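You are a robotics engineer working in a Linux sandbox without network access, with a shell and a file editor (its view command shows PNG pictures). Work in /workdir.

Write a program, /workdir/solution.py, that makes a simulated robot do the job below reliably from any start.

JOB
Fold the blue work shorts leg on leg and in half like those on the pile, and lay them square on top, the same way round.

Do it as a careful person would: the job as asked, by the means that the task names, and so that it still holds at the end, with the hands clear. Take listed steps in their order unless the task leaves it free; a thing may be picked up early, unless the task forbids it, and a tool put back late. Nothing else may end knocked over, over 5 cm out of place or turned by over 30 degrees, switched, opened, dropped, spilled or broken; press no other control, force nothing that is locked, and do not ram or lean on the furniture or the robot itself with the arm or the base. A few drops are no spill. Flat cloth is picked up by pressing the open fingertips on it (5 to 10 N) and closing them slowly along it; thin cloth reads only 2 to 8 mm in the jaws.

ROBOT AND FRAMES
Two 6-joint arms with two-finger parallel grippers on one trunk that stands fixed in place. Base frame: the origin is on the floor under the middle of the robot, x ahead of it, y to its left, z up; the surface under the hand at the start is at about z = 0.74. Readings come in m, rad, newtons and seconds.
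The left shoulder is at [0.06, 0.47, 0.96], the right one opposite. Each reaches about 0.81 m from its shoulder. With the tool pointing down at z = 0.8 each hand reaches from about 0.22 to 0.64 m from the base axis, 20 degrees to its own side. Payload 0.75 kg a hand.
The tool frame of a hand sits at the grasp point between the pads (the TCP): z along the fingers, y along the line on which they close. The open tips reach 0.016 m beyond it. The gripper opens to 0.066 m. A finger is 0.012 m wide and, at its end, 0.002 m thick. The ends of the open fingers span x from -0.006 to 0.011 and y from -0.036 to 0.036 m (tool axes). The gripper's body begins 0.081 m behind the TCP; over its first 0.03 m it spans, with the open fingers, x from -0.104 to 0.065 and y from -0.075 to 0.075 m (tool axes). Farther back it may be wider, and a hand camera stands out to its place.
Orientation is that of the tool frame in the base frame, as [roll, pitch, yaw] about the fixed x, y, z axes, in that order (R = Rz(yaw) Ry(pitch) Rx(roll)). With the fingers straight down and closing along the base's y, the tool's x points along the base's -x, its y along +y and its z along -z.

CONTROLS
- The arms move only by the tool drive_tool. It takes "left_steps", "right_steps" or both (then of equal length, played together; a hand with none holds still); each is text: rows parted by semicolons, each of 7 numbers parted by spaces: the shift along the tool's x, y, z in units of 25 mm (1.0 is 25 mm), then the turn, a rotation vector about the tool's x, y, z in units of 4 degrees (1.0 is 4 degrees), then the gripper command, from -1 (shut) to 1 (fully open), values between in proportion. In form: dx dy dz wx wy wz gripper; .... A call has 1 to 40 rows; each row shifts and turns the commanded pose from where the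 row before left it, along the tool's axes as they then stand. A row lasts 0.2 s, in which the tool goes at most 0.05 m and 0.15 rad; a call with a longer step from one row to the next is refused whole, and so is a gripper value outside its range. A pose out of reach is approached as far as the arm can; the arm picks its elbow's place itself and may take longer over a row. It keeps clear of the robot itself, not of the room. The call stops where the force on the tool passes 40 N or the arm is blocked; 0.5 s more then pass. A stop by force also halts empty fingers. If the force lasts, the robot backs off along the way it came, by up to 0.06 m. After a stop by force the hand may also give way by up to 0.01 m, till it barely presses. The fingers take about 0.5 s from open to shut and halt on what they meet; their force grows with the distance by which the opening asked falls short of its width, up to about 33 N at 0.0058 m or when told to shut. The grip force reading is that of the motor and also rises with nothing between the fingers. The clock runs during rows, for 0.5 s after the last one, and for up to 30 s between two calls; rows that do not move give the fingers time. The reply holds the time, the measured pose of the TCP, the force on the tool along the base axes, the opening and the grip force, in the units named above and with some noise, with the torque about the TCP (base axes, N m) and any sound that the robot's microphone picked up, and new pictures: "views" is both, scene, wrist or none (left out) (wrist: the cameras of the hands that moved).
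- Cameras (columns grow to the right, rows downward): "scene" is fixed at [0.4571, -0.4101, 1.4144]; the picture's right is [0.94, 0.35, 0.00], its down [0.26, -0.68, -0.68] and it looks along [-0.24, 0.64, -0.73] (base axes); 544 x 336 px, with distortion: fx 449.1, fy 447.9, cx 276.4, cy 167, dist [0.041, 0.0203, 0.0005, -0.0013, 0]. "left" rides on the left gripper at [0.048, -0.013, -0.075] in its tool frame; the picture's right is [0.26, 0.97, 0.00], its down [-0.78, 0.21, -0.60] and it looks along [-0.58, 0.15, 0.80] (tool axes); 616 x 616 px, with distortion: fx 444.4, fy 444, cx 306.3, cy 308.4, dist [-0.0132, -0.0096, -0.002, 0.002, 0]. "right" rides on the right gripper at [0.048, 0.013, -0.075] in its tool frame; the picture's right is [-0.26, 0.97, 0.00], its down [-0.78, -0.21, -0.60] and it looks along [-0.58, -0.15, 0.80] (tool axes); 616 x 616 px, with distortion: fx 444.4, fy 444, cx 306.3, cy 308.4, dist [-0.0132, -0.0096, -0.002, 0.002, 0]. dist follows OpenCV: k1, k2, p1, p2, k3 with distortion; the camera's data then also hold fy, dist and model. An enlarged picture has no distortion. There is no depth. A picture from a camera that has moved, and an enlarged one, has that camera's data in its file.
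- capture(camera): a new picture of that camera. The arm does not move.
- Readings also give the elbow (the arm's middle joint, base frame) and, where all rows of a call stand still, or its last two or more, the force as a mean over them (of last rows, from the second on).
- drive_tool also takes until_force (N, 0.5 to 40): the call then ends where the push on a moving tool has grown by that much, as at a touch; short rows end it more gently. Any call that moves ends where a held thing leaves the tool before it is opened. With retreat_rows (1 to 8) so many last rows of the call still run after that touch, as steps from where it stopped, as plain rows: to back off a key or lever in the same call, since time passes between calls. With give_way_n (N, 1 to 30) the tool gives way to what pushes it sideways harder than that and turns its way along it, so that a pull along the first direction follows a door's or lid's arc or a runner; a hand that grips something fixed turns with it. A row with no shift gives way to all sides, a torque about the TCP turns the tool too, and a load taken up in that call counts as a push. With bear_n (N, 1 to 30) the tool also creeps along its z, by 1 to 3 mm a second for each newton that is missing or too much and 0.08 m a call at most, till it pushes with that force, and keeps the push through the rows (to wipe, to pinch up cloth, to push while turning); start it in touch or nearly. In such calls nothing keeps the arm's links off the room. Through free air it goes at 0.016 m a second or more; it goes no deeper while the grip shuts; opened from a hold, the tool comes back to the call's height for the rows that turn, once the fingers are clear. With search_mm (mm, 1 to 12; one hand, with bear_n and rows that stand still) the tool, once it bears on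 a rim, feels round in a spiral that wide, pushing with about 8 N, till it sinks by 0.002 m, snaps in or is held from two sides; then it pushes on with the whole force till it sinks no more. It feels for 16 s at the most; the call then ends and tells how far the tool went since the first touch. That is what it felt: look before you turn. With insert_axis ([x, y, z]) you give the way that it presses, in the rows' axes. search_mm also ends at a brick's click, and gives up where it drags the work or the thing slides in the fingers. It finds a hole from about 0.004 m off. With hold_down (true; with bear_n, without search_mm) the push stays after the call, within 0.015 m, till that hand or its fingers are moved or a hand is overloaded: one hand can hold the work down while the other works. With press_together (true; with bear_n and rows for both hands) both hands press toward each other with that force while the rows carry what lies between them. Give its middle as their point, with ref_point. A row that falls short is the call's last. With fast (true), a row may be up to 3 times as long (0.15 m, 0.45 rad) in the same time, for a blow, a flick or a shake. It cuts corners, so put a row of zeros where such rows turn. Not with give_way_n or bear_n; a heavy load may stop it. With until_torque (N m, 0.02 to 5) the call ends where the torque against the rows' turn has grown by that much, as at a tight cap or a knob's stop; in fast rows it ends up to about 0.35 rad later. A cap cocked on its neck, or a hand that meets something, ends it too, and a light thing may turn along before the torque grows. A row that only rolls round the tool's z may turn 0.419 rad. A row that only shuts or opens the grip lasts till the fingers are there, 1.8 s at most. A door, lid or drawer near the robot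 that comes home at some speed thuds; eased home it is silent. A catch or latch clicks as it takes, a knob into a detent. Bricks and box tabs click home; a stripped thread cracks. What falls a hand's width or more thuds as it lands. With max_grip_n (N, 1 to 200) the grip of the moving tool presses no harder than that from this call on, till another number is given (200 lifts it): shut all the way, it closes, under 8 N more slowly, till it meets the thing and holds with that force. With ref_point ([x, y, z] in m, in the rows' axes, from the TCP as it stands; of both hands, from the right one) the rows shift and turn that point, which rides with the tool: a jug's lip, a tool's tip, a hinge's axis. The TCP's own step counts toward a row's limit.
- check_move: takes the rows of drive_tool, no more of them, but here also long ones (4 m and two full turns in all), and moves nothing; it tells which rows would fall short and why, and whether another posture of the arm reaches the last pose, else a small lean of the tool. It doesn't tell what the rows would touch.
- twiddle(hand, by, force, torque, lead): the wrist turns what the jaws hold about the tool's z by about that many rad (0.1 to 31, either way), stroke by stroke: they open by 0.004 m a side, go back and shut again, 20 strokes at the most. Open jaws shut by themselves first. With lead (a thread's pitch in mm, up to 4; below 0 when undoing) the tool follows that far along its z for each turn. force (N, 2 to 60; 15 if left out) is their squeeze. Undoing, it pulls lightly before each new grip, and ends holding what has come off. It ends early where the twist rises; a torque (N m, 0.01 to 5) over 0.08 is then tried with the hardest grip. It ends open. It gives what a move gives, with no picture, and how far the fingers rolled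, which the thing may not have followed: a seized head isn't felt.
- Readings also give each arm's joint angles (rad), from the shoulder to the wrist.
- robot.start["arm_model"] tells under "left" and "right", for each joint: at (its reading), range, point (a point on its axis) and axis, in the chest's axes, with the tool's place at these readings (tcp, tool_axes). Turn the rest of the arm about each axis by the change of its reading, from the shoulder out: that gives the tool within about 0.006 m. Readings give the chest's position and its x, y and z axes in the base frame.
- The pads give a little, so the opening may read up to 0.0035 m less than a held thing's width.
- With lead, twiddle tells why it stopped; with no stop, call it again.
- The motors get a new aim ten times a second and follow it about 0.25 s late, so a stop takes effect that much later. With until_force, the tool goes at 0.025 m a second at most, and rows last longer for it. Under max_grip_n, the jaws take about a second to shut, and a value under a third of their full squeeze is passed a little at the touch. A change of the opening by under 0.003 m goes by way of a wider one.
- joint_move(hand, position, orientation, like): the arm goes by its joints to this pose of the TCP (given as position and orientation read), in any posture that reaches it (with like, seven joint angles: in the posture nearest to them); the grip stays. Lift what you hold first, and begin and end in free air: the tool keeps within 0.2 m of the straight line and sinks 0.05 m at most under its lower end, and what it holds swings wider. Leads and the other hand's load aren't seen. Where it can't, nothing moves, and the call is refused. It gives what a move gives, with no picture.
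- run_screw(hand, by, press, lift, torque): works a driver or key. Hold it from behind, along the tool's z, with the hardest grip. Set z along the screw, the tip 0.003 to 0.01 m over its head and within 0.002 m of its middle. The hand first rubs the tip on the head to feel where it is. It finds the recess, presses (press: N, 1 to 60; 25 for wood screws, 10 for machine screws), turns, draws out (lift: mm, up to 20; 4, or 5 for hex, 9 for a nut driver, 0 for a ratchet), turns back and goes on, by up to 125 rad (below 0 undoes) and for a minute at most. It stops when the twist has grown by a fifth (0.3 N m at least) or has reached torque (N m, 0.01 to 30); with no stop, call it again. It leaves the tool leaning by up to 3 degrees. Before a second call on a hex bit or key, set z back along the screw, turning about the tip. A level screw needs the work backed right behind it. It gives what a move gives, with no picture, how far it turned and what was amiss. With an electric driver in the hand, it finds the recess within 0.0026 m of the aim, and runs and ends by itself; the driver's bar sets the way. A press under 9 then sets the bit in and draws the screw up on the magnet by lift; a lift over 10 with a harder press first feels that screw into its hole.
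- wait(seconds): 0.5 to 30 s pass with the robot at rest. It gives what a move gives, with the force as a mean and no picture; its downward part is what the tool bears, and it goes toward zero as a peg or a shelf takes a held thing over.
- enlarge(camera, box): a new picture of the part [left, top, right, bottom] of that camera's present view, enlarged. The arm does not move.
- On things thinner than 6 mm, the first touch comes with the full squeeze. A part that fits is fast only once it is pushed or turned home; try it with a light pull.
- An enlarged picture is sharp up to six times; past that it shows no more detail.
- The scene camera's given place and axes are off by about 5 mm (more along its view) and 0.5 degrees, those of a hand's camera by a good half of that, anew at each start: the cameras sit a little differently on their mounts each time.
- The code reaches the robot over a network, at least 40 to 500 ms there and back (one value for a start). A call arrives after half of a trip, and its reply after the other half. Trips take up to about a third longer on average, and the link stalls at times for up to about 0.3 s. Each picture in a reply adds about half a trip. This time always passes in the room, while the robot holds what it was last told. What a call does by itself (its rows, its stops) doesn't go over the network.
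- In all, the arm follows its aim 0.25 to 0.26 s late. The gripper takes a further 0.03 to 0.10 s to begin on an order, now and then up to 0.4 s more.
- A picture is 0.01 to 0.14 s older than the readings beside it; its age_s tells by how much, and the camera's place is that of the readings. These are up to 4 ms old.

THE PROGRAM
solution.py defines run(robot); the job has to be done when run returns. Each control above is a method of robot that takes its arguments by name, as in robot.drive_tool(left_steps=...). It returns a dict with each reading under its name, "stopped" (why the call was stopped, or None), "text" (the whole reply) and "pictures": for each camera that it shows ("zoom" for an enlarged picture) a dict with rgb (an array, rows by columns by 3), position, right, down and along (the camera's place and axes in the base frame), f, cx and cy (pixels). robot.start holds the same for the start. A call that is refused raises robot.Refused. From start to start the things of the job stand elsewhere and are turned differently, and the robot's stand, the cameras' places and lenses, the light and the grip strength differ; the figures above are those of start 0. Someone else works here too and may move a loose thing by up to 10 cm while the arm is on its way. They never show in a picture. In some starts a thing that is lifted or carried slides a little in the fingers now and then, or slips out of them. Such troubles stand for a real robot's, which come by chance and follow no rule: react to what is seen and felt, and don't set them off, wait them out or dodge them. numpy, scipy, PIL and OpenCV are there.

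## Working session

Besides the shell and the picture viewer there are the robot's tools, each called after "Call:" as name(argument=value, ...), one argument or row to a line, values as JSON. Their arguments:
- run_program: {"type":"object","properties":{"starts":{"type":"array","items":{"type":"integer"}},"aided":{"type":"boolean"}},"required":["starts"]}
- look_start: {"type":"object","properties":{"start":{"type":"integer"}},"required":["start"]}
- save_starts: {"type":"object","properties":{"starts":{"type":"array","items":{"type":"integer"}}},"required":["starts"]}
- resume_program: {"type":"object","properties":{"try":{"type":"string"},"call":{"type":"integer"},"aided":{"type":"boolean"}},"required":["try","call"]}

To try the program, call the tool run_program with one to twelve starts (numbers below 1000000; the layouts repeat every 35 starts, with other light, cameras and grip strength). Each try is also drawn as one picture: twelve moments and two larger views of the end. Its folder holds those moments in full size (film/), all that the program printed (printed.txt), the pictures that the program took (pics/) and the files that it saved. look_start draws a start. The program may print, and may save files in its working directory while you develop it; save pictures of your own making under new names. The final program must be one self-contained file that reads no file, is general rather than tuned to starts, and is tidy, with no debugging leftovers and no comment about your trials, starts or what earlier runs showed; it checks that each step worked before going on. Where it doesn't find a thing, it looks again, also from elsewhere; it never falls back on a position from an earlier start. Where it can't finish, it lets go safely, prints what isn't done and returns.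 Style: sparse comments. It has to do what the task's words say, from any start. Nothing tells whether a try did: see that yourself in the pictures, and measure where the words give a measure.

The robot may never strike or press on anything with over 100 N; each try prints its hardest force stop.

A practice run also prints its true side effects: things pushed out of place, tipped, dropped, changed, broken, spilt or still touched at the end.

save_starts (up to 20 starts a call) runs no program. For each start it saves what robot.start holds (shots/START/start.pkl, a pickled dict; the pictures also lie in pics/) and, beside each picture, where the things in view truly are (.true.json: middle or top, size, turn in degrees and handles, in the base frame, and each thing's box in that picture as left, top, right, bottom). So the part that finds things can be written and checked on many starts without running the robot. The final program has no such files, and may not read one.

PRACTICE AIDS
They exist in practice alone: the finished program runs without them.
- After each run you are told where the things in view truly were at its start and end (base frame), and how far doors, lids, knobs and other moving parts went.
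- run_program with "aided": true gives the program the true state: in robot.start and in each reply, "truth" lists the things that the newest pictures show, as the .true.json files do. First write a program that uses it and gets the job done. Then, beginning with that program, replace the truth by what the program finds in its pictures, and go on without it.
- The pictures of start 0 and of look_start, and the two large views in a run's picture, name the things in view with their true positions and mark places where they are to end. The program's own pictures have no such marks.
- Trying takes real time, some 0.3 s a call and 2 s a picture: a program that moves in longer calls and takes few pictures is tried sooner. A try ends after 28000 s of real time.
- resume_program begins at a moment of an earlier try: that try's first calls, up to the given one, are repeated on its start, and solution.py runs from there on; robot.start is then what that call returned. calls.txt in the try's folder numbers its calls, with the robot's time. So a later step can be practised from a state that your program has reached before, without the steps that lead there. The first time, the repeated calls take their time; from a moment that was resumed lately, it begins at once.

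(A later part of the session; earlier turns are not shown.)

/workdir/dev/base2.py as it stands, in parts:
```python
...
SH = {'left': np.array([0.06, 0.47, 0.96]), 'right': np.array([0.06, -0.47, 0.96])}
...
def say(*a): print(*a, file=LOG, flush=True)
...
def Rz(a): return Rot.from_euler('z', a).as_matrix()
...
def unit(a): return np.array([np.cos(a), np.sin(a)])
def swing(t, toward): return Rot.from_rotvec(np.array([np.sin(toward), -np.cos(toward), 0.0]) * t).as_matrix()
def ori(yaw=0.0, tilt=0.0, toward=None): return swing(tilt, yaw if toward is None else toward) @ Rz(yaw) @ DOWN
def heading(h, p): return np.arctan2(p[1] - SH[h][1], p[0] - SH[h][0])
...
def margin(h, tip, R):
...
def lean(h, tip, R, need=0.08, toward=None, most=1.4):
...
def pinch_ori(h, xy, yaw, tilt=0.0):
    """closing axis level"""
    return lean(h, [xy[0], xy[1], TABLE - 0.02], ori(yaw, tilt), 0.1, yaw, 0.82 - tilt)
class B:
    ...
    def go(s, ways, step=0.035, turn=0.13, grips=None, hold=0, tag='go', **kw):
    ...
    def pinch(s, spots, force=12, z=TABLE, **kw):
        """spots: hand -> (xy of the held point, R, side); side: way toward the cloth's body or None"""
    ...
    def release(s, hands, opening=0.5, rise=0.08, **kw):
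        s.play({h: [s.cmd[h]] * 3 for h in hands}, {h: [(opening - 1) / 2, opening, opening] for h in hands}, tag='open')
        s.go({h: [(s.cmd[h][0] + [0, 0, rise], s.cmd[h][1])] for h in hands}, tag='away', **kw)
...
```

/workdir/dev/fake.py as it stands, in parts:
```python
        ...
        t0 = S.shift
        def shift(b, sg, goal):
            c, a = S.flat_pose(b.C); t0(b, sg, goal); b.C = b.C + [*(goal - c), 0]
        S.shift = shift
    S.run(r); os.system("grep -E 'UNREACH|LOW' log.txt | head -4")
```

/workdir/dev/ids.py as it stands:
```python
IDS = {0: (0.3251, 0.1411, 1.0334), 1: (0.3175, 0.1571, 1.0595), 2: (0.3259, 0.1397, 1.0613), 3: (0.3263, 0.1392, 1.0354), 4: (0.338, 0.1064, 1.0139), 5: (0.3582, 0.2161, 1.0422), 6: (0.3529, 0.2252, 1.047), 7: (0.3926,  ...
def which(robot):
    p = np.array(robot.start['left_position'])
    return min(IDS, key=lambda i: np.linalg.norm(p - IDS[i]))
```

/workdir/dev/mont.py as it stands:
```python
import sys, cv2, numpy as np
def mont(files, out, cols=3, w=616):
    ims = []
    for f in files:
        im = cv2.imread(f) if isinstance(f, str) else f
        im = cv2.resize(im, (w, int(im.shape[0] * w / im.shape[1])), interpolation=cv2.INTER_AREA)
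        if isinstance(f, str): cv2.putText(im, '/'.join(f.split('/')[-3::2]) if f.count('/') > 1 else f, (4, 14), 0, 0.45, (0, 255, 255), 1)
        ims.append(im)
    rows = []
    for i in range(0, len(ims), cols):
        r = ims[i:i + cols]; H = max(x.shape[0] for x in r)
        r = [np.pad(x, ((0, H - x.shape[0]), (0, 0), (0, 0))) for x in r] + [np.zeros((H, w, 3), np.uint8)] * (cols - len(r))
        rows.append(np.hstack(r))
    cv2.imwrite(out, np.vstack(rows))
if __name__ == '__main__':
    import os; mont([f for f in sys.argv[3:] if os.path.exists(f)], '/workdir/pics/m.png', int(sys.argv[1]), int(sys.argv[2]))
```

```bash
cd /workdir; cut -c1-170 runs/010_start20/log.txt | tail -32; ls runs/010_start20/pics | grep png | tr '\n' ' '; python3 dev/mont.py 4 420 $(for s in 20 26; do ls runs/010_start$s/pics/*.png | tail -6; done) runs/010_start5/pics/021*.png runs/010_start31/pics/020_l*.png
```

```text
#14 [28.2] hover left p=[ 0.231 -0.157  0.825] e=[ 5. 24. 87.] re=[ 2.2  0.2 -0.3] F=[-2.9, 10.3, 0.8] w=0.066 g=0.1
#14 [28.2] hover right p=[ 0.6   -0.101  0.81 ] e=[-14.  -3.  72.] re=[-0.9  1.3  0.2] F=[-9.0, -6.4, -0.4] w=0.066 g=0.0
   !! left hand out of reach, approached as far as the arm can: row 1 (row 1: the arm would meet the robot's body; short by 0.011 m and 0.0 rad)
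   !! stops so far: 1
#15 [29.3] hover left p=[ 0.236 -0.165  0.804] e=[10. 17. 66.] re=[1.3 0.2 0.4] F=[-0.4, 9.0, 4.3] w=0.0652 g=0.0
#15 [29.3] hover right p=[ 0.605 -0.099  0.785] e=[-9. -2. 47.] re=[-0.7  0.5  0. ] F=[-5.1, -2.9, 1.7] w=0.066 g=0.1
   !! stops so far: 1
#16 [32.4] pinch left p=[ 0.261 -0.174  0.79 ] e=[ -6.  -9. -15.] re=[ 0.4  0.1 -0.4] F=[-5.1, 11.0, 2.5] w=0.0 g=23.5
#16 [32.4] pinch right p=[ 0.587 -0.073  0.766] e=[  3.   4. -21.] re=[-0.4  0.4 -0. ] F=[-3.2, -2.4, 1.3] w=0.0 g=25.7
   !! stops so far: 1
#17 [33.7] up left p=[ 0.259 -0.169  0.798] e=[ -8.  -4. -47.] re=[ 2.8  1.  -0.4] F=[-0.9, 1.7, -3.7] w=0.0 g=23.5
#17 [33.7] up right p=[ 0.582 -0.076  0.781] e=[ -1.   1. -46.] re=[-1.6  1.8  0. ] F=[-0.3, -0.6, -3.6] w=0.0 g=25.4
   crept left 0.0484
   crept right 0.0417
EMPTY ['left', 'right']
   !! stops so far: 2
   !! stopped in row 4 (left hand): the arm was blocked (hand on the robot's body); the commanded pose is now the measured one
#18 [36.0] hover left p=[ 0.228 -0.162  0.818] e=[ 2. 20. 80.] re=[ 1.9  0.2 -0.3] F=[-2.8, 9.3, 0.0] w=0.0661 g=0.0
#18 [36.0] hover right p=[ 0.599 -0.104  0.804] e=[-15.  -7.  66.] re=[-1.   1.8  0.2] F=[-5.7, -4.2, -1.2] w=0.0657 g=0.0
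   !! left hand out of reach, approached as far as the arm can: row 1 (row 1: the arm would meet the robot's body; short by 0.016 m and 0.0 rad)
   !! stops so far: 2
#19 [37.1] hover left p=[ 0.231 -0.168  0.813] e=[ 6. 14. 75.] re=[0.6 0.  0.2] F=[-1.6, 9.1, 4.3] w=0.0658 g=0.2
#19 [37.1] hover right p=[ 0.608 -0.099  0.791] e=[-7. -1. 53.] re=[-0.3  0.7  0.2] F=[-10.2, -5.5, 2.1] w=0.0657 g=0.0
   !! stops so far: 2
#20 [40.2] pinch left p=[ 0.256 -0.185  0.784] e=[ -6. -17. -29.] re=[ 0.5  0.1 -0.3] F=[-4.9, 12.3, 2.9] w=0.0001 g=25.9
#20 [40.2] pinch right p=[ 0.597 -0.069  0.763] e=[ 11.   8. -28.] re=[-0.  -0.5  0.2] F=[-10.4, -6.9, 1.4] w=0.0 g=25.5
   !! stops so far: 2
#21 [41.8] up left p=[ 0.255 -0.178  0.794] e=[ -7. -10. -60.] re=[ 2.6  0.9 -0.4] F=[0.5, -1.8, -3.6] w=0.0001 g=26.1
#21 [41.8] up right p=[ 0.591 -0.073  0.773] e=[  5.   4. -59.] re=[-1.4  1.3  0.3] F=[1.2, 0.2, -3.1] w=0.0 g=25.9
   crept left 0.0639
   crept right 0.0564
EMPTY ['left', 'right']
000_left.png 000_right.png 000_scene.png 010_left.png 010_right.png 010_scene.png 016_left.png 016_right.png 016_scene.png 021_left.png 021_right.png 021_scene.png 026_left.png 026_right.png 026_scene.png 
```

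View /workdir/pics/m.png

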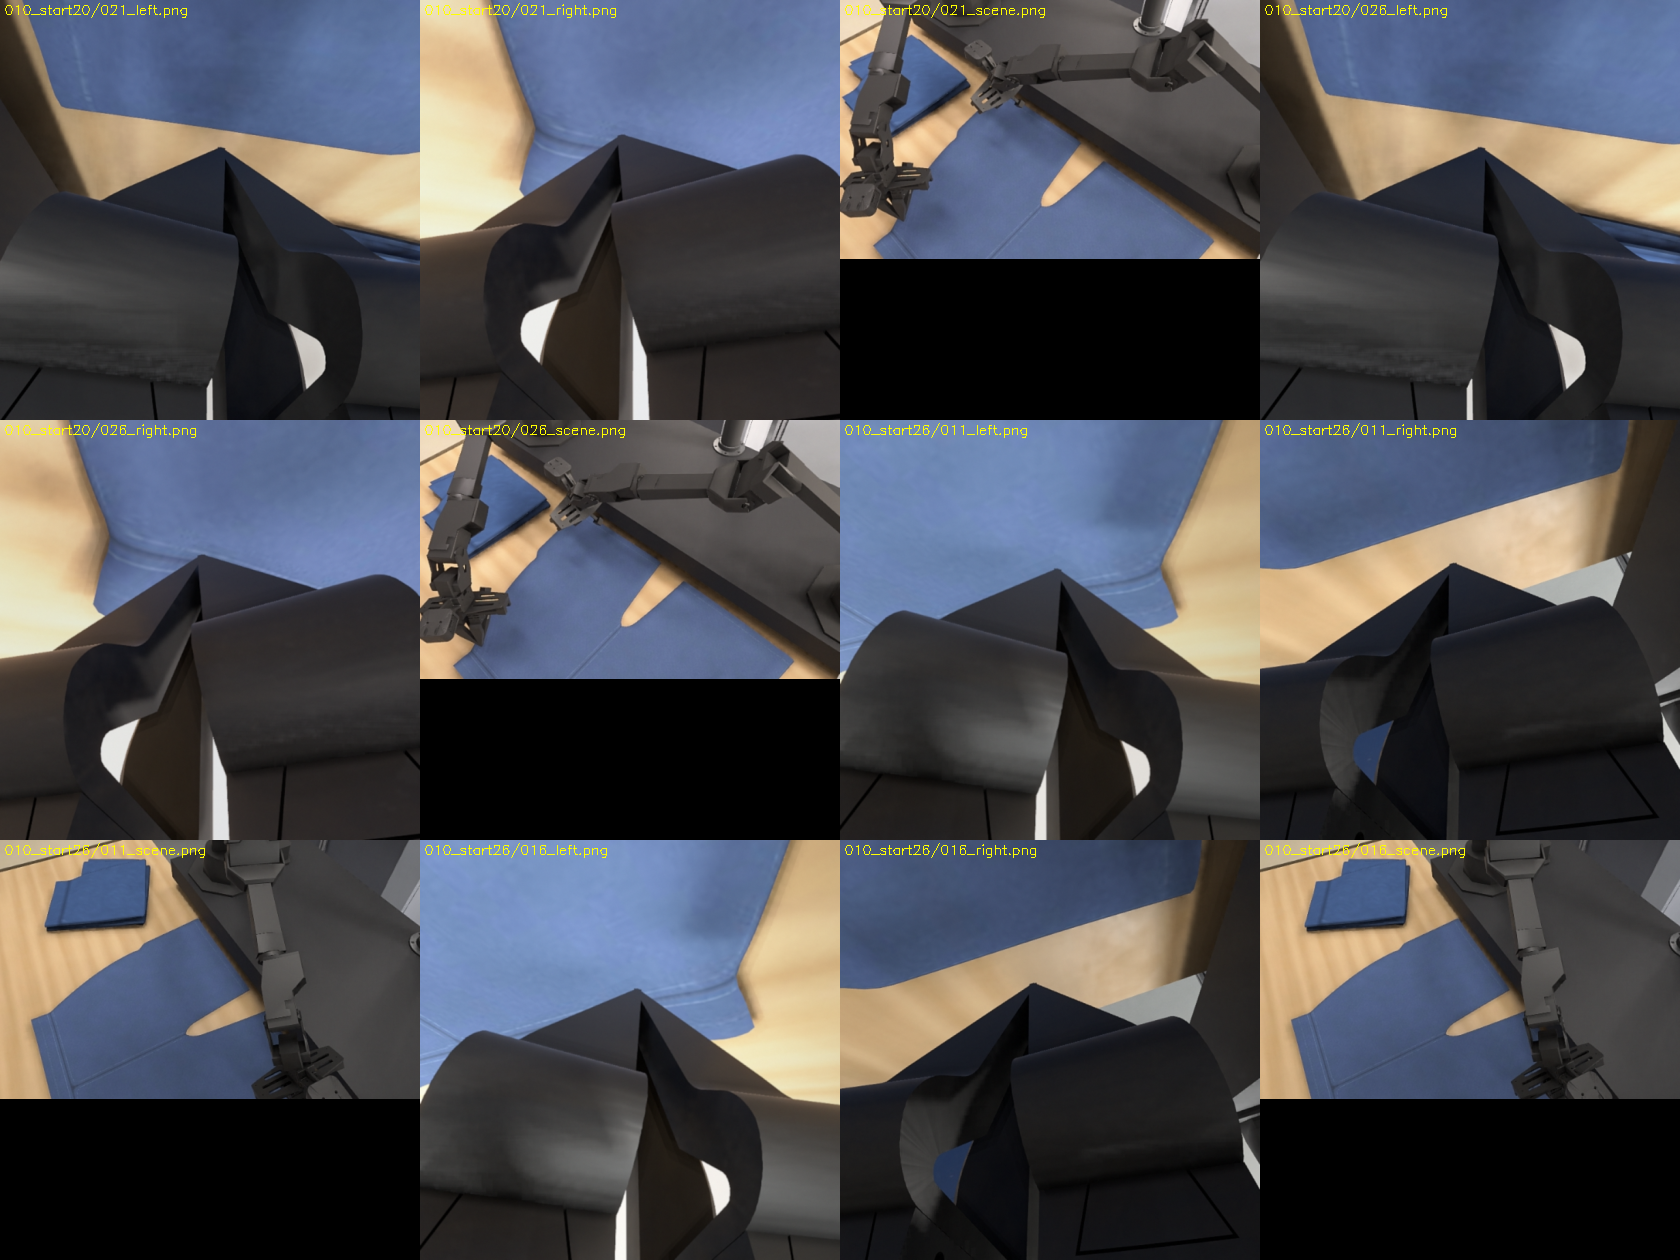

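View /workdir/runs/010_start31/film.png

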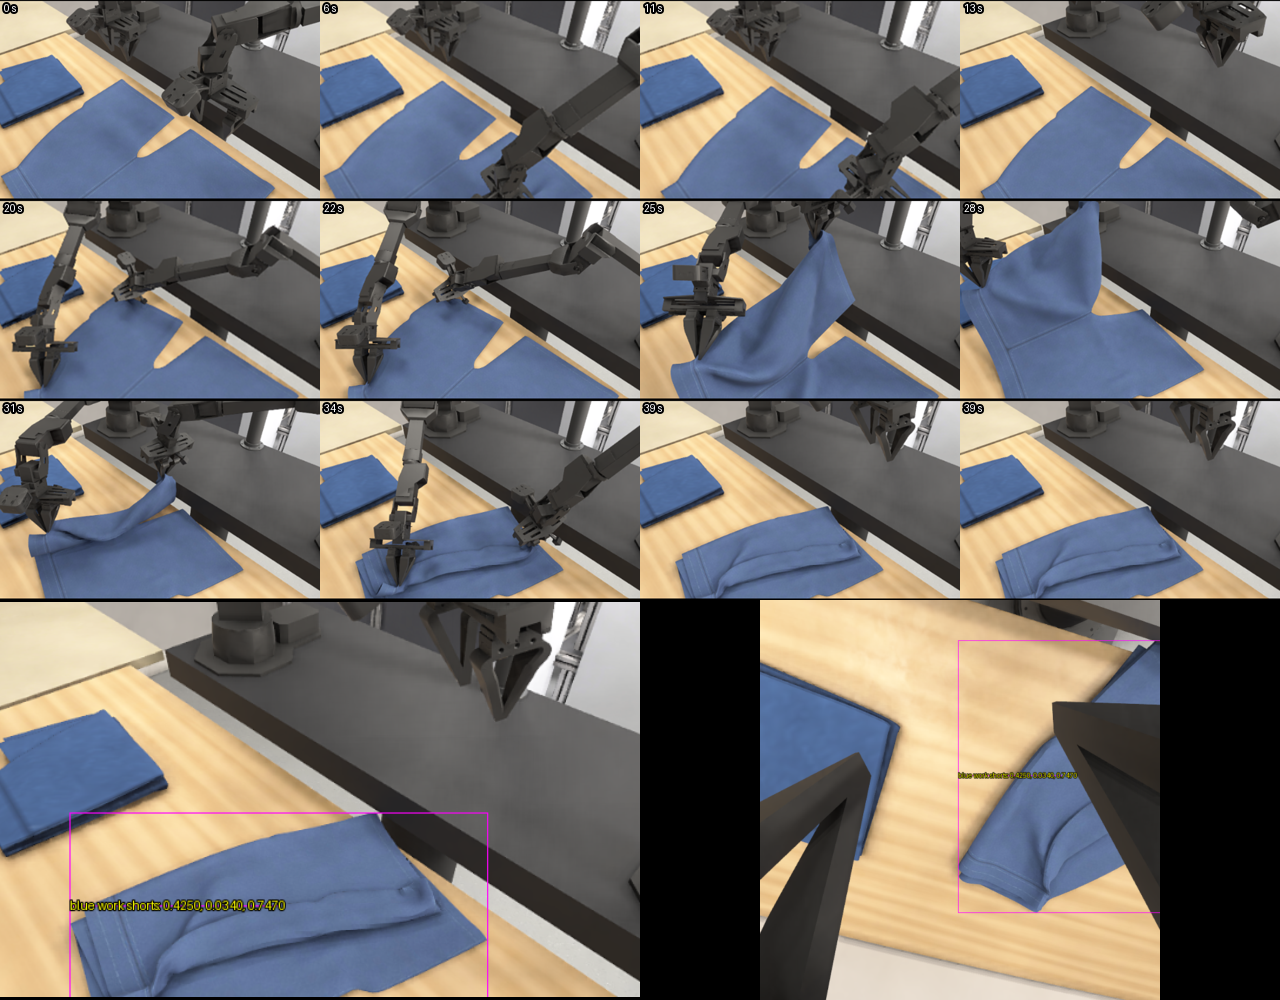

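```bash
cd /workdir; ls runs/010_start5/pics runs/010_start31/pics | grep png | tr '\n' ' '; python3 dev/mont.py 3 544 $(ls runs/010_start5/pics/*_scene.png | tail -6) $(ls runs/010_start31/pics/*_scene.png | tail -6); grep -E "truth|FLAT|!!" runs/010_start5/log.txt runs/010_start31/log.txt | cut -c1-200
```

```text
000_left.png 000_right.png 000_scene.png 010_left.png 010_right.png 010_scene.png 015_left.png 015_right.png 015_scene.png 016_left.png 016_right.png 016_scene.png 017_left.png 017_right.png 017_scene.png 018_left.png 018_right.png 018_scene.png 019_left.png 019_right.png 019_scene.png 022_left.png 022_right.png 022_scene.png 000_left.png 000_right.png 000_scene.png 010_left.png 010_right.png 010_scene.png 015_left.png 015_right.png 015_scene.png 016_left.png 016_right.png 016_scene.png 017_left.png 017_right.png 017_scene.png 018_left.png 018_right.png 018_scene.png 019_left.png 019_right.png 019_scene.png 020_left.png 020_right.png 020_scene.png 024_left.png 024_right.png 024_scene.png runs/010_start5/log.txt:   truth [0.456, 0.099, 0.743] [[0.234, -0.228], [0.705, -0.083], [0.682, 0.312], [0.218, 0.406]] 0.763
runs/010_start5/log.txt:   truth [0.456, 0.099, 0.743] [[0.234, -0.228], [0.705, -0.083], [0.682, 0.312], [0.218, 0.406]] 0.763
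runs/010_start5/log.txt:FLAT [0.46  0.102] 3.1221304621157056
runs/010_start5/log.txt:   truth [0.404, -0.072, 0.818] [[0.618, -0.193], [0.637, 0.083], [0.179, 0.235], [0.255, -0.291]] 1.067
runs/010_start5/log.txt:   !! left hand out of reach, approached as far as the arm can: row 10 (row 10: the arm would meet the robot's body; short by 0.014 m and 0.0 rad)
runs/010_start5/log.txt:   !! left hand out of reach, approached as far as the arm can: row 1 (row 1: the arm would meet the robot's body; short by 0.016 m and 0.0 rad)
runs/010_start5/log.txt:   truth [0.388, 0.046, 0.747] [[0.62, -0.091], [0.638, 0.082], [0.179, 0.24], [0.147, -0.019]] 0.794
runs/010_start5/log.txt:   truth [0.388, 0.046, 0.747] [[0.62, -0.091], [0.638, 0.082], [0.179, 0.24], [0.147, -0.019]] 0.794
runs/010_start31/log.txt:   truth [0.449, 0.109, 0.742] [[0.23, -0.22], [0.692, -0.079], [0.682, 0.316], [0.204, 0.414]] 0.756
runs/010_start31/log.txt:   truth [0.449, 0.109, 0.742] [[0.23, -0.22], [0.692, -0.079], [0.682, 0.316], [0.204, 0.414]] 0.756
runs/010_start31/log.txt:FLAT [0.452 0.108] 2.619151242092159
runs/010_start31/log.txt:   truth [0.42, -0.052, 0.834] [[0.608, -0.208], [0.675, 0.05], [0.238, 0.273], [0.214, -0.168]] 1.106
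runs/010_start31/log.txt:   truth [0.425, 0.034, 0.747] [[0.629, -0.135], [0.675, 0.045], [0.24, 0.273], [0.173, 0.011]] 0.781
runs/010_start31/log.txt:   truth [0.425, 0.034, 0.747] [[0.629, -0.135], [0.675, 0.045], [0.24, 0.273], [0.173, 0.011]] 0.781
```

View /workdir/pics/m.png

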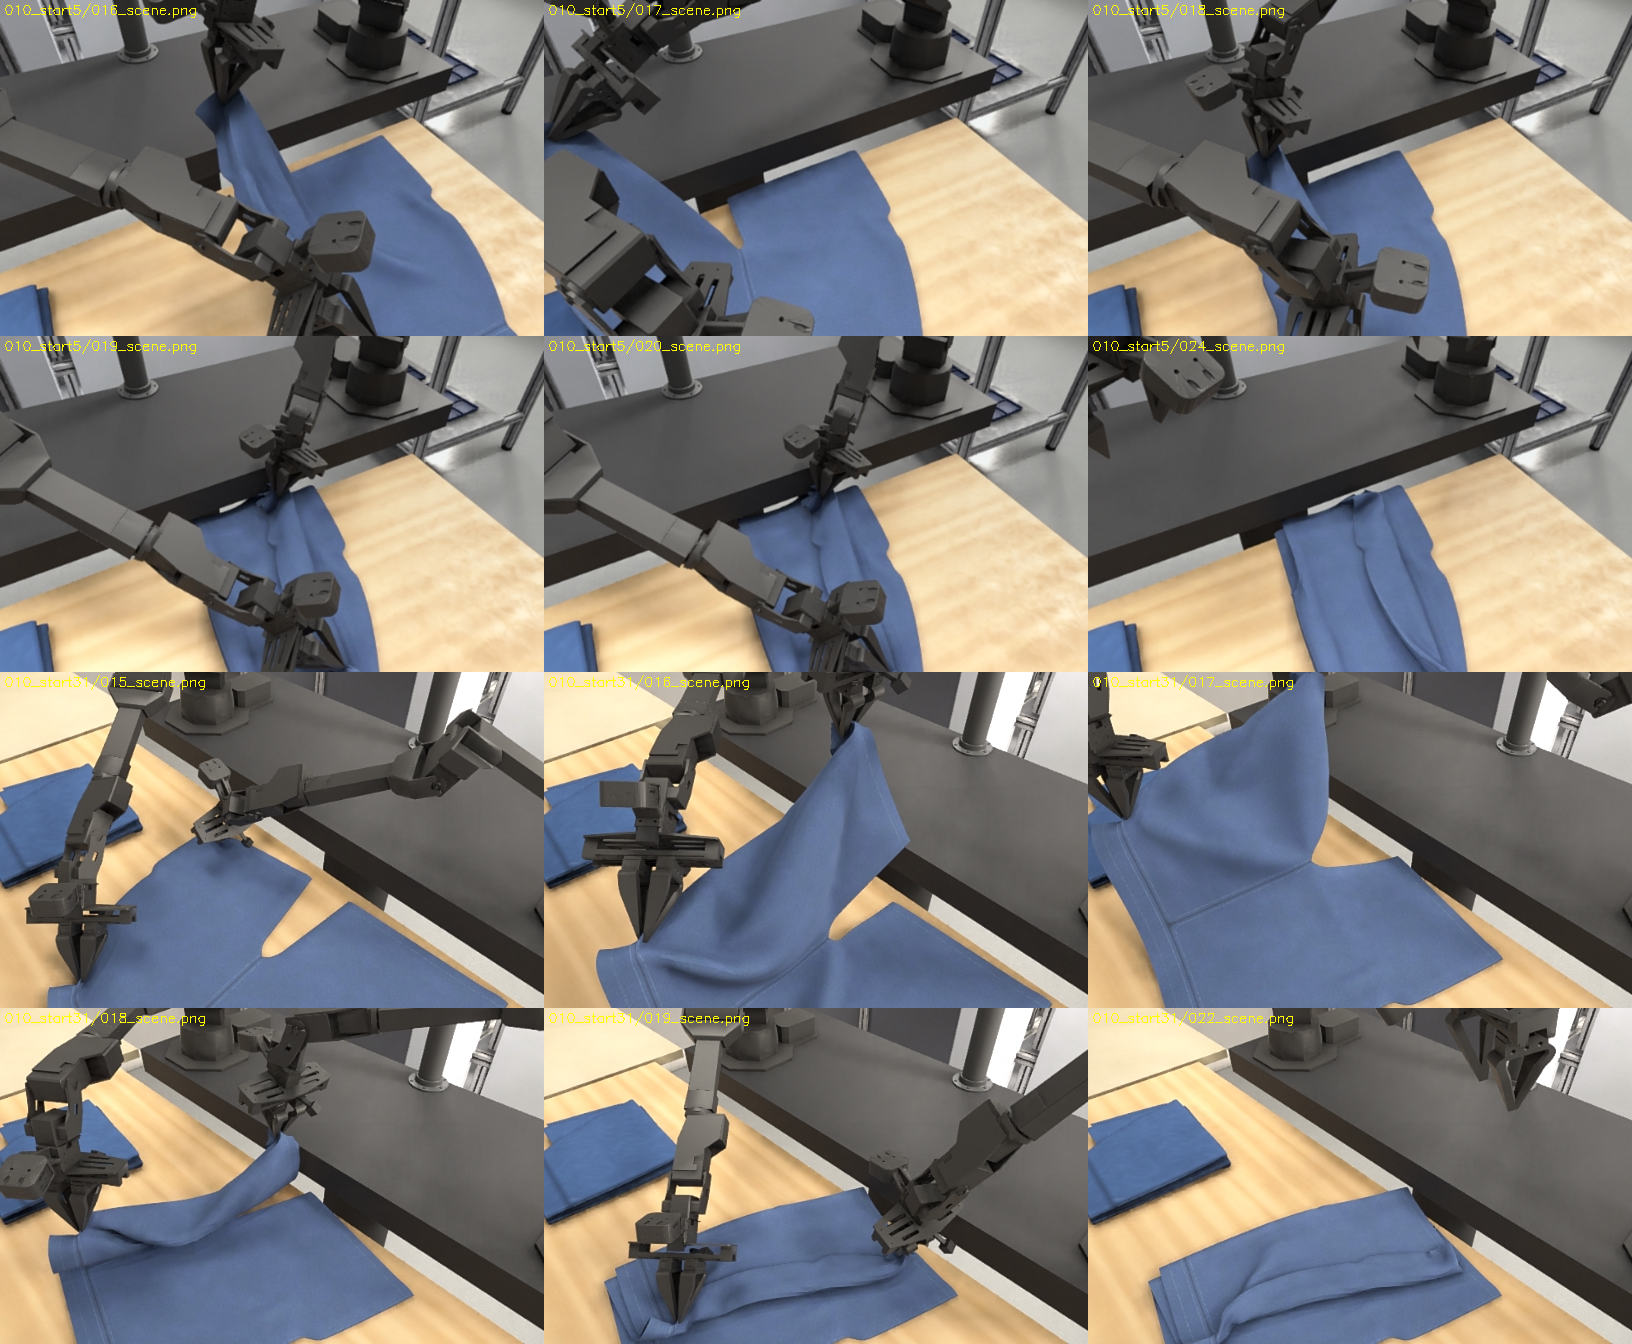

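```bash
cd /workdir; cat > dev/e8.py <<'E'
PILE = {1: (0.427, -0.535, -100), 5: (0.387, -0.465, -92), 7: (0.431, -0.457, -88), 11: (0.35, -0.556, -87), 17: (0.427, -0.542, -97), 20: (0.353, -0.455, -92), 24: (0.441, -0.443, -107), 31: (0.493, -0.474, -95), 32: (0.433, -0.54, -99), 34: (0.375, -0.577, -96), 15: (0.425, -0.578, -84), 16: (0.448, -0.563, -105)}
PLAN = {20: ('A', 0.145, 0.05), 24: ('A', 0.11, 0.05), 31: ('A', 0.145, 0.075), 5: ('A', 0.125, 0.04), 1: ('B', 0.145, 0.05), 11: ('B', 0.145, 0.075), 32: ('B', 0.11, 0.05), 34: ('B', 0.125, 0.04), 17: ('A', 0.125, 0.075), 16: ('B', 0.125, 0.06)}
def look(b, y=0.0):
    b.go({'left': [([0.33, y + 0.2, 1.08], ori(-0.5, -0.2))], 'right': [([0.33, y - 0.2, 1.08], ori(0.5, -0.2))]}, grips={'left': 1, 'right': 1}, step=0.047, views='both', tag='look')
def flat_pose(C):
    P = C[:, :2]; o = np.argsort(P[:, 0]); w = P[o[2:]]; w = w[np.argsort(w[:, 1])]; v = w[1] - w[0]; a = np.arctan2(v[1], v[0]) - np.pi / 2
    return w.mean(0), a
def pose(h, xy, z, R, toward=None): p = np.array([*xy, z]); return p, lean(h, p, R, 0.08, toward)
def shift(b, goal):
    w, a = flat_pose(b.C); c = w - 0.25 * unit(a); d = goal - w; e = d / np.linalg.norm(d)
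    if e[0] < -0.55: e = np.array([-0.55, 0.835])
    p = c + 0.2 * e; R = pinch_ori('left', p, np.arctan2(e[1], e[0]) - np.pi / 2, -0.3)
    b.go({'left': [([*p, 0.9], R)]}, step=0.047); b.pinch({'left': (p, R, -e)})
    q = p + d; q[0] = max(q[0], 0.26)
    b.go({'left': [([*p, 0.755], R), ([*q, 0.755], R), ([*q, 0.745], R)]}, step=0.03, tag='shift'); b.release(['left']); look(b)
def waistfold(b, w, a, R0, L=0.148):
    u, v = unit(a), unit(a + np.pi / 2)
    at = lambda q, z, k: pose('left', w - 0.025 * u + q * L * v, 0.755 + z, ori(a - 0.55 * k, 0.0))
    b.go({'left': [at(0.85, 0.05, 0), at(0.4, 0.1, 0.3), at(-0.2, 0.1, 0.7), at(-0.7, 0.055, 1), at(-1.0, 0.025, 1), at(-1.05, 0.008, 1)]}, step=0.03, views='both', tag='fold')
    b.release(['left'])
def first(b, how):
    if how == 'A':
        shift(b, np.array([0.595, 0.125]))
        w, a = flat_pose(b.C); say('WAIST', w, np.degrees(a)); u, v = unit(a), unit(a + np.pi / 2)
        p = w - 0.025 * u + 0.148 * v; R = pinch_ori('left', p, a)
        b.go({'left': [([*p, 0.88], R)], 'right': [pose('right', [0.4, -0.28], 1.0, ori(0.9, 0.1))]}, step=0.047); b.pinch({'left': (p, R, -v)}, views='both')
    else:
        w0, a0 = flat_pose(b.C); u, v = unit(a0), unit(a0 + np.pi / 2); S = {'left': 1, 'right': -1}
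        p = {h: w0 - 0.025 * u + S[h] * 0.148 * v for h in SH}; R0 = {h: pinch_ori(h, p[h], a0 + 0.6 * heading(h, p[h])) for h in SH}
        b.go({h: [([*p[h], 0.88], R0[h])] for h in SH}, step=0.047); b.pinch({h: (p[h], R0[h], -S[h] * v) for h in SH}, views='both')
        w, a = np.array([0.575, 0.10]), -0.2
        def at(t, z, dx=0.0):
            aa = a0 + (a - a0) * t; c = w0 + (w - w0) * t + dx * unit(aa)
            return {h: pose(h, c - 0.025 * unit(aa) + S[h] * 0.146 * unit(aa + np.pi / 2), z, ori(aa - S[h] * 0.3)) for h in SH}
        W = lambda pts: {h: [q[h] for q in pts] for h in SH}
        b.go(W([at(0, 0.82, -0.02), at(0.3, 0.98, -0.08), at(1, 1.0, -0.14)]), step=0.03, views='both', tag='lift')
        b.go(W([at(1, 0.88, -0.11), at(1, 0.8, -0.05), at(1, 0.765, -0.01), at(1, 0.75)]), step=0.03, views='both', tag='lay')
        b.release(['right']); b.go({'right': [pose('right', [0.4, -0.28], 1.0, ori(0.9, 0.1))]}, step=0.047); R = None
    waistfold(b, w, a, R); look(b)
    return w, a
def second(b, me, w, a, V, D):
    u, v = unit(a), unit(a + np.pi / 2); P = b.C[:, :2]; ends = []
    for g in (w, w - 0.197 * v):
        i = np.argmin(np.linalg.norm(P - g, axis=1)); ends.append(P[i] if np.linalg.norm(P[i] - g) < 0.035 else g)
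    say('ENDS', ends, w, w - 0.197 * v)
    v = (ends[0] - ends[1]) / np.linalg.norm(ends[0] - ends[1]); a = np.arctan2(v[1], v[0]) - np.pi / 2; u = unit(a)
    p = ends[1] + (0.197 - V) * v - D * u
    for yaw in np.arange(a + np.pi / 2, 0.5, -0.05):
        t = [t for t in np.arange(0, 0.7, 0.03) if margin('right', [*(p + 0.03 * u), 0.715], ori(yaw, t)) > 0.06]
        if t: break
    R = ori(yaw, t[0] if t else 0.8); say('YAW', np.degrees(yaw - a), t[:1])
    b.go({'right': [([*p, 0.88], R)], 'left': [pose('left', [0.45, 0.3], 1.0, ori(-1.5, 0.1))]}, step=0.047); b.pinch({'right': (p, R, -u)}, force=14, views='both')
    hold = lambda n: [b.cmd['left']] * n; K = dict(step=0.03, views='both')
    b.go({'right': [pose('right', p - 0.02 * u, 0.86, R, a)], 'left': hold(1)}, tag='lift', **K)
    b.go({'right': [pose('right', [0.45, -0.08], 1.02, R, a)], 'left': hold(1)}, tag='lift', **K)
    b.go({'right': [pose('right', [0.40, -0.17], 1.15, R, a), pose('right', [0.38, -0.25], 1.24, R, a)], 'left': [pose('left', [0.45, 0.2], 1.0, ori(-1.5, 0.5))] * 2}, hold=4, tag='hang', **K)
    px, py, pa = PILE[me]; pa = np.radians(pa + 90); pc = np.array([px, py]); pu, pl = unit(pa), unit(pa + np.pi / 2); top = 0.772
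    Rp = Rz(pa - a) @ R
    at = lambda q, z, t=0.0: pose('right', pc + q * pu + (0.158 - V) * pl, top + z, swing(t, pa) @ Rp, pa)
    ex = 0.05 - D
    b.go({'right': [at(0.2, 0.46 + ex)], 'left': [pose('left', [0.42, 0.02], 0.98, ori(-1.45, 0.5))]}, hold=4, turn=0.08, tag='carry', **K)
    b.go({'right': [at(0.16, 0.42 + ex), at(0.05, 0.38 + ex), at(-0.09, 0.33 + ex)], 'left': hold(3)}, tag='lay', **K)
    b.go({'right': [at(-0.12, 0.21 + ex, -0.2)], 'left': hold(1)}, tag='lay', **K)
    b.go({'right': [at(-0.06, 0.16 + ex), at(0.0, 0.1 + ex), at(0.05 + ex, 0.05), at(0.08 + ex, 0.025)], 'left': hold(4)}, tag='lay', **K)
    b.release(['right'])
    b.go({'right': [pose('right', [px - 0.05, py], 1.1, ori(0, -0.35))], 'left': [pose('left', [0.42, 0.05], 1.03, ori(-1.45, 0.35))]}, grips={'right': 1, 'left': 1}, step=0.047, views='both', tag='end')
def exp(b, me):
    how, V, D = PLAN[me]
    w, a = first(b, how)
    second(b, me, w, a, V, D)
E
python3 - <<'E'
s=open('/workdir/dev/fake.py').read()
s=s.replace("def shift(b, sg, goal):","def shift(b, goal):").replace("t0(b, sg, goal)","t0(b, goal)").replace("'UNREACH|LOW'","'UNREACH|LOW|YAW'")
open('/workdir/dev/fake.py','w').write(s)
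E
cat dev/base2.py dev/ids.py dev/e8.py > solution.py; for s in 20 24 31 5 1 11 32 34 17 16; do echo == $s; python3 dev/fake.py $s; done
```

```text
== 20
YAW 64.21689921911293 [np.float64(0.6599999999999999)]
real 0 sim 65.6
== 24
YAW 29.839431511263506 []
real 0 sim 65.19999999999999
== 31
YAW 78.54084409738353 [np.float64(0.63)]
real 0 sim 67.19999999999999
== 5
YAW 29.839431511263506 []
real 0 sim 65.39999999999999
== 1
YAW 90.0 [np.float64(0.36)]
real 0 sim 63.999999999999986
== 11
YAW 90.0 [np.float64(0.24)]
real 0 sim 64.19999999999999
== 32
YAW 90.0 [np.float64(0.6)]
real 0 sim 63.99999999999999
== 34
YAW 90.0 [np.float64(0.54)]
real 0 sim 63.999999999999986
== 17
YAW 72.81126614607528 [np.float64(0.69)]
real 0 sim 66.6
== 16
YAW 90.0 [np.float64(0.42)]
real 0 sim 63.59999999999999
```

```bash
cd /workdir; sed -i "s/24: ('A', 0.11, 0.05)/24: ('A', 0.125, 0.06)/; s/5: ('A', 0.125, 0.04)/5: ('A', 0.145, 0.04)/; s/np.array(\[0.595, 0.125\])/np.array([0.585, 0.12])/" dev/e8.py
cat dev/base2.py dev/ids.py dev/e8.py > solution.py; for s in 20 24 31 5 17; do python3 dev/fake.py $s; done
```

```text
YAW 72.81126614607528 [np.float64(0.6599999999999999)]
real 0 sim 65.8
YAW 69.94647717042118 [np.float64(0.6599999999999999)]
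real 0 sim 66.0
YAW 84.27042204869176 [np.float64(0.6)]
real 0 sim 67.19999999999999
YAW 67.08168819476705 [np.float64(0.6599999999999999)]
real 0 sim 66.39999999999999
YAW 78.54084409738353 [np.float64(0.6599999999999999)]
real 0 sim 67.0
```

Call:
run_program(
  starts=[20,24,31,5,1,11,32,34,17,16],
  aided=true,
)

```text
start 20: the program ran to its end; ended at 82 s after 30 calls; force stops 0; side effects: none; picture: runs/011_start20/film.png
truly, at the start (base frame, m): blue work shorts middle [0.418, 0.09, 0.743]; folded work shorts middle [0.353, -0.455, 0.764], turned -92.0 degrees; folded work shorts middle [0.333, -0.454, 0.748], turned -95.0 degrees
truly, at the end (base frame, m): blue work shorts middle [0.307, -0.458, 0.793]; folded work shorts middle [0.353, -0.455, 0.764], turned -92.0 degrees; folded work shorts middle [0.333, -0.454, 0.748], turned -95.0 degrees
real 909 sim 81.7

start 24: the program ran to its end; ended at 71 s after 30 calls; force stops 0; side effects: none; picture: runs/011_start24/film.png
truly, at the start (base frame, m): blue work shorts middle [0.418, 0.09, 0.743]; folded work shorts middle [0.441, -0.443, 0.764], turned -107.0 degrees; folded work shorts middle [0.432, -0.428, 0.748], turned -110.0 degrees
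truly, at the end (base frame, m): blue work shorts middle [0.437, -0.389, 0.792]; folded work shorts middle [0.441, -0.443, 0.764], turned -107.0 degrees; folded work shorts middle [0.432, -0.428, 0.748], turned -110.0 degrees
real 834 sim 70.9

start 31: the program ran to its end; ended at 62 s after 30 calls; force stops 0; side effects: none; picture: runs/011_start31/film.png
truly, at the start (base frame, m): blue work shorts middle [0.468, 0.04, 0.743]; folded work shorts middle [0.493, -0.474, 0.764], turned -95.0 degrees; folded work shorts middle [0.473, -0.468, 0.748], turned -97.0 degrees
truly, at the end (base frame, m): blue work shorts middle [0.476, -0.423, 0.788]; folded work shorts middle [0.493, -0.474, 0.764], turned -95.0 degrees; folded work shorts middle [0.473, -0.468, 0.748], turned -97.0 degrees
real 835 sim 62.2

start 5: the program ran to its end; ended at 75 s after 38 calls; force stops 0; side effects: none; picture: runs/011_start5/film.png
truly, at the start (base frame, m): blue work shorts middle [0.468, 0.09, 0.743]; folded work shorts middle [0.387, -0.465, 0.764], turned -92.0 degrees; folded work shorts middle [0.367, -0.464, 0.748], turned -94.0 degrees
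truly, at the end (base frame, m): blue work shorts middle [0.37, -0.422, 0.791]; folded work shorts middle [0.387, -0.465, 0.764], turned -92.0 degrees; folded work shorts middle [0.367, -0.464, 0.748], turned -94.0 degrees
real 757 sim 74.8

start 1: the program ran to its end; ended at 76 s after 27 calls; force stops 0; side effects: none; picture: runs/011_start1/film.png
truly, at the start (base frame, m): blue work shorts middle [0.418, -0.01, 0.743]; folded work shorts middle [0.427, -0.535, 0.764], turned -100.0 degrees; folded work shorts middle [0.412, -0.525, 0.748], turned -103.0 degrees
truly, at the end (base frame, m): blue work shorts middle [0.434, -0.508, 0.792]; folded work shorts middle [0.427, -0.535, 0.764], turned -100.0 degrees; folded work shorts middle [0.412, -0.525, 0.748], turned -103.0 degrees
real 923 sim 75.6

start 11: the program ran to its end; ended at 72 s after 27 calls; force stops 0; side effects: none; picture: runs/011_start11/film.png
truly, at the start (base frame, m): blue work shorts middle [0.418, -0.06, 0.743]; folded work shorts middle [0.35, -0.556, 0.764], turned -87.0 degrees; folded work shorts middle [0.33, -0.558, 0.748], turned -90.0 degrees
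truly, at the end (base frame, m): blue work shorts middle [0.338, -0.538, 0.796]; folded work shorts middle [0.35, -0.556, 0.764], turned -87.0 degrees; folded work shorts middle [0.33, -0.558, 0.748], turned -90.0 degrees
real 864 sim 71.6

start 32: the program ran to its end; ended at 70 s after 27 calls; force stops 0; side effects: none; picture: runs/011_start32/film.png
truly, at the start (base frame, m): blue work shorts middle [0.418, -0.01, 0.743]; folded work shorts middle [0.433, -0.54, 0.764], turned -99.0 degrees; folded work shorts middle [0.417, -0.53, 0.748], turned -101.0 degrees
truly, at the end (base frame, m): blue work shorts middle [0.448, -0.464, 0.787]; folded work shorts middle [0.433, -0.54, 0.764], turned -99.0 degrees; folded work shorts middle [0.417, -0.53, 0.748], turned -101.0 degrees
real 935 sim 69.3

start 34: the program ran to its end; ended at 79 s after 27 calls; force stops 0; side effects: none; picture: runs/011_start34/film.png
truly, at the start (base frame, m): blue work shorts middle [0.418, -0.06, 0.743]; folded work shorts middle [0.375, -0.577, 0.764], turned -96.0 degrees; folded work shorts middle [0.357, -0.57, 0.748], turned -99.0 degrees
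truly, at the end (base frame, m): blue work shorts middle [0.424, -0.518, 0.787]; folded work shorts middle [0.375, -0.577, 0.764], turned -96.0 degrees; folded work shorts middle [0.357, -0.57, 0.748], turned -99.0 degrees
real 897 sim 78.3

start 17: the program ran to its end; ended at 64 s after 30 calls; force stops 0; side effects: none; picture: runs/011_start17/film.png
truly, at the start (base frame, m): blue work shorts middle [0.418, -0.01, 0.743]; folded work shorts middle [0.427, -0.542, 0.764], turned -97.0 degrees; folded work shorts middle [0.41, -0.533, 0.748], turned -100.0 degrees
truly, at the end (base frame, m): blue work shorts middle [0.436, -0.492, 0.793]; folded work shorts middle [0.427, -0.542, 0.764], turned -97.0 degrees; folded work shorts middle [0.41, -0.533, 0.748], turned -100.0 degrees
real 784 sim 63.6

start 16: the program ran to its end; ended at 75 s after 27 calls; force stops 0; side effects: none; picture: runs/011_start16/film.png
truly, at the start (base frame, m): blue work shorts middle [0.418, -0.01, 0.743]; folded work shorts middle [0.448, -0.563, 0.764], turned -105.0 degrees; folded work shorts middle [0.436, -0.549, 0.748], turned -107.0 degrees
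truly, at the end (base frame, m): blue work shorts middle [0.449, -0.524, 0.795]; folded work shorts middle [0.448, -0.563, 0.764], turned -105.0 degrees; folded work shorts middle [0.436, -0.549, 0.748], turned -107.0 degrees
real 935 sim 74.0
```

```bash
cd /workdir; for s in 20 24 31 5 17 1 11 32 34 16; do echo -n "$s: "; grep -E "^#.* (up|hang|carry) right|EMPTY|!!" runs/011_start$s/log.txt | sed -E 's/ p=.*F=/ F=/; s/\[[0-9.]+\] //g; s/F=\[[^]]*\] //g' | cut -c1-70| tr '\n' '|' | cut -c1-400; echo; done; python3 dev/mont.py 5 360 $(for s in 20 24 31 5 17 1 11 32 34 16; do ls runs/011_start$s/pics/*_right.png | tail -1; done)
```

```text
20: #20 up right w=0.0081 g=24.7|#23 hang right w=0.008 g=24.6|#24 carry right w=0.0079 g=24.3|

24: #20 up right w=0.0073 g=22.3|#23 hang right w=0.0069 g=22.4|#24 carry right w=0.0068 g=22.0|

31: #20 up right w=0.0035 g=33.3|#23 hang right w=0.0034 g=32.9|#24 carry right w=0.0034 g=33.3|

5:    !! right hand out of reach, approached as far as the arm can: row 4|   !! right hand out of reach, approached as far as the arm can: row 1|   !! right hand out of reach, approached as far as the arm can: row 1|   !! right hand out of reach, approached as far as the arm can: row 1|   !! right hand out of reach, approached as far as the arm can: row 1|#23 up right w=0.0 g=25.3|EMPTY ['right']|   

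17: #20 up right w=0.0085 g=24.9|#23 hang right w=0.0067 g=18.6|#24 carry right w=0.0061 g=15.6|

1: #4 up right w=0.0047 g=32.9|#17 up right w=0.0078 g=23.4|#20 hang right w=0.0076 g=22.7|#21 carry right w=0.0072 g=22.8|

11: #4 up right w=0.0056 g=8.4|#17 up right w=0.0057 g=24.5|#20 hang right w=0.0058 g=24.3|#21 carry right w=0.0057 g=24.1|

32: #4 up right w=0.0047 g=33.2|#17 up right w=0.0054 g=22.5|#20 hang right w=0.0054 g=23.0|#21 carry right w=0.0054 g=22.8|

34: #4 up right w=0.0056 g=18.7|#17 up right w=0.0041 g=26.5|#20 hang right w=0.0042 g=26.7|#21 carry right w=0.004 g=26.5|

16: #4 up right w=0.0057 g=3.4|#17 up right w=0.0077 g=18.4|#20 hang right w=0.0077 g=17.7|#21 carry right w=0.0069 g=16.2|
```

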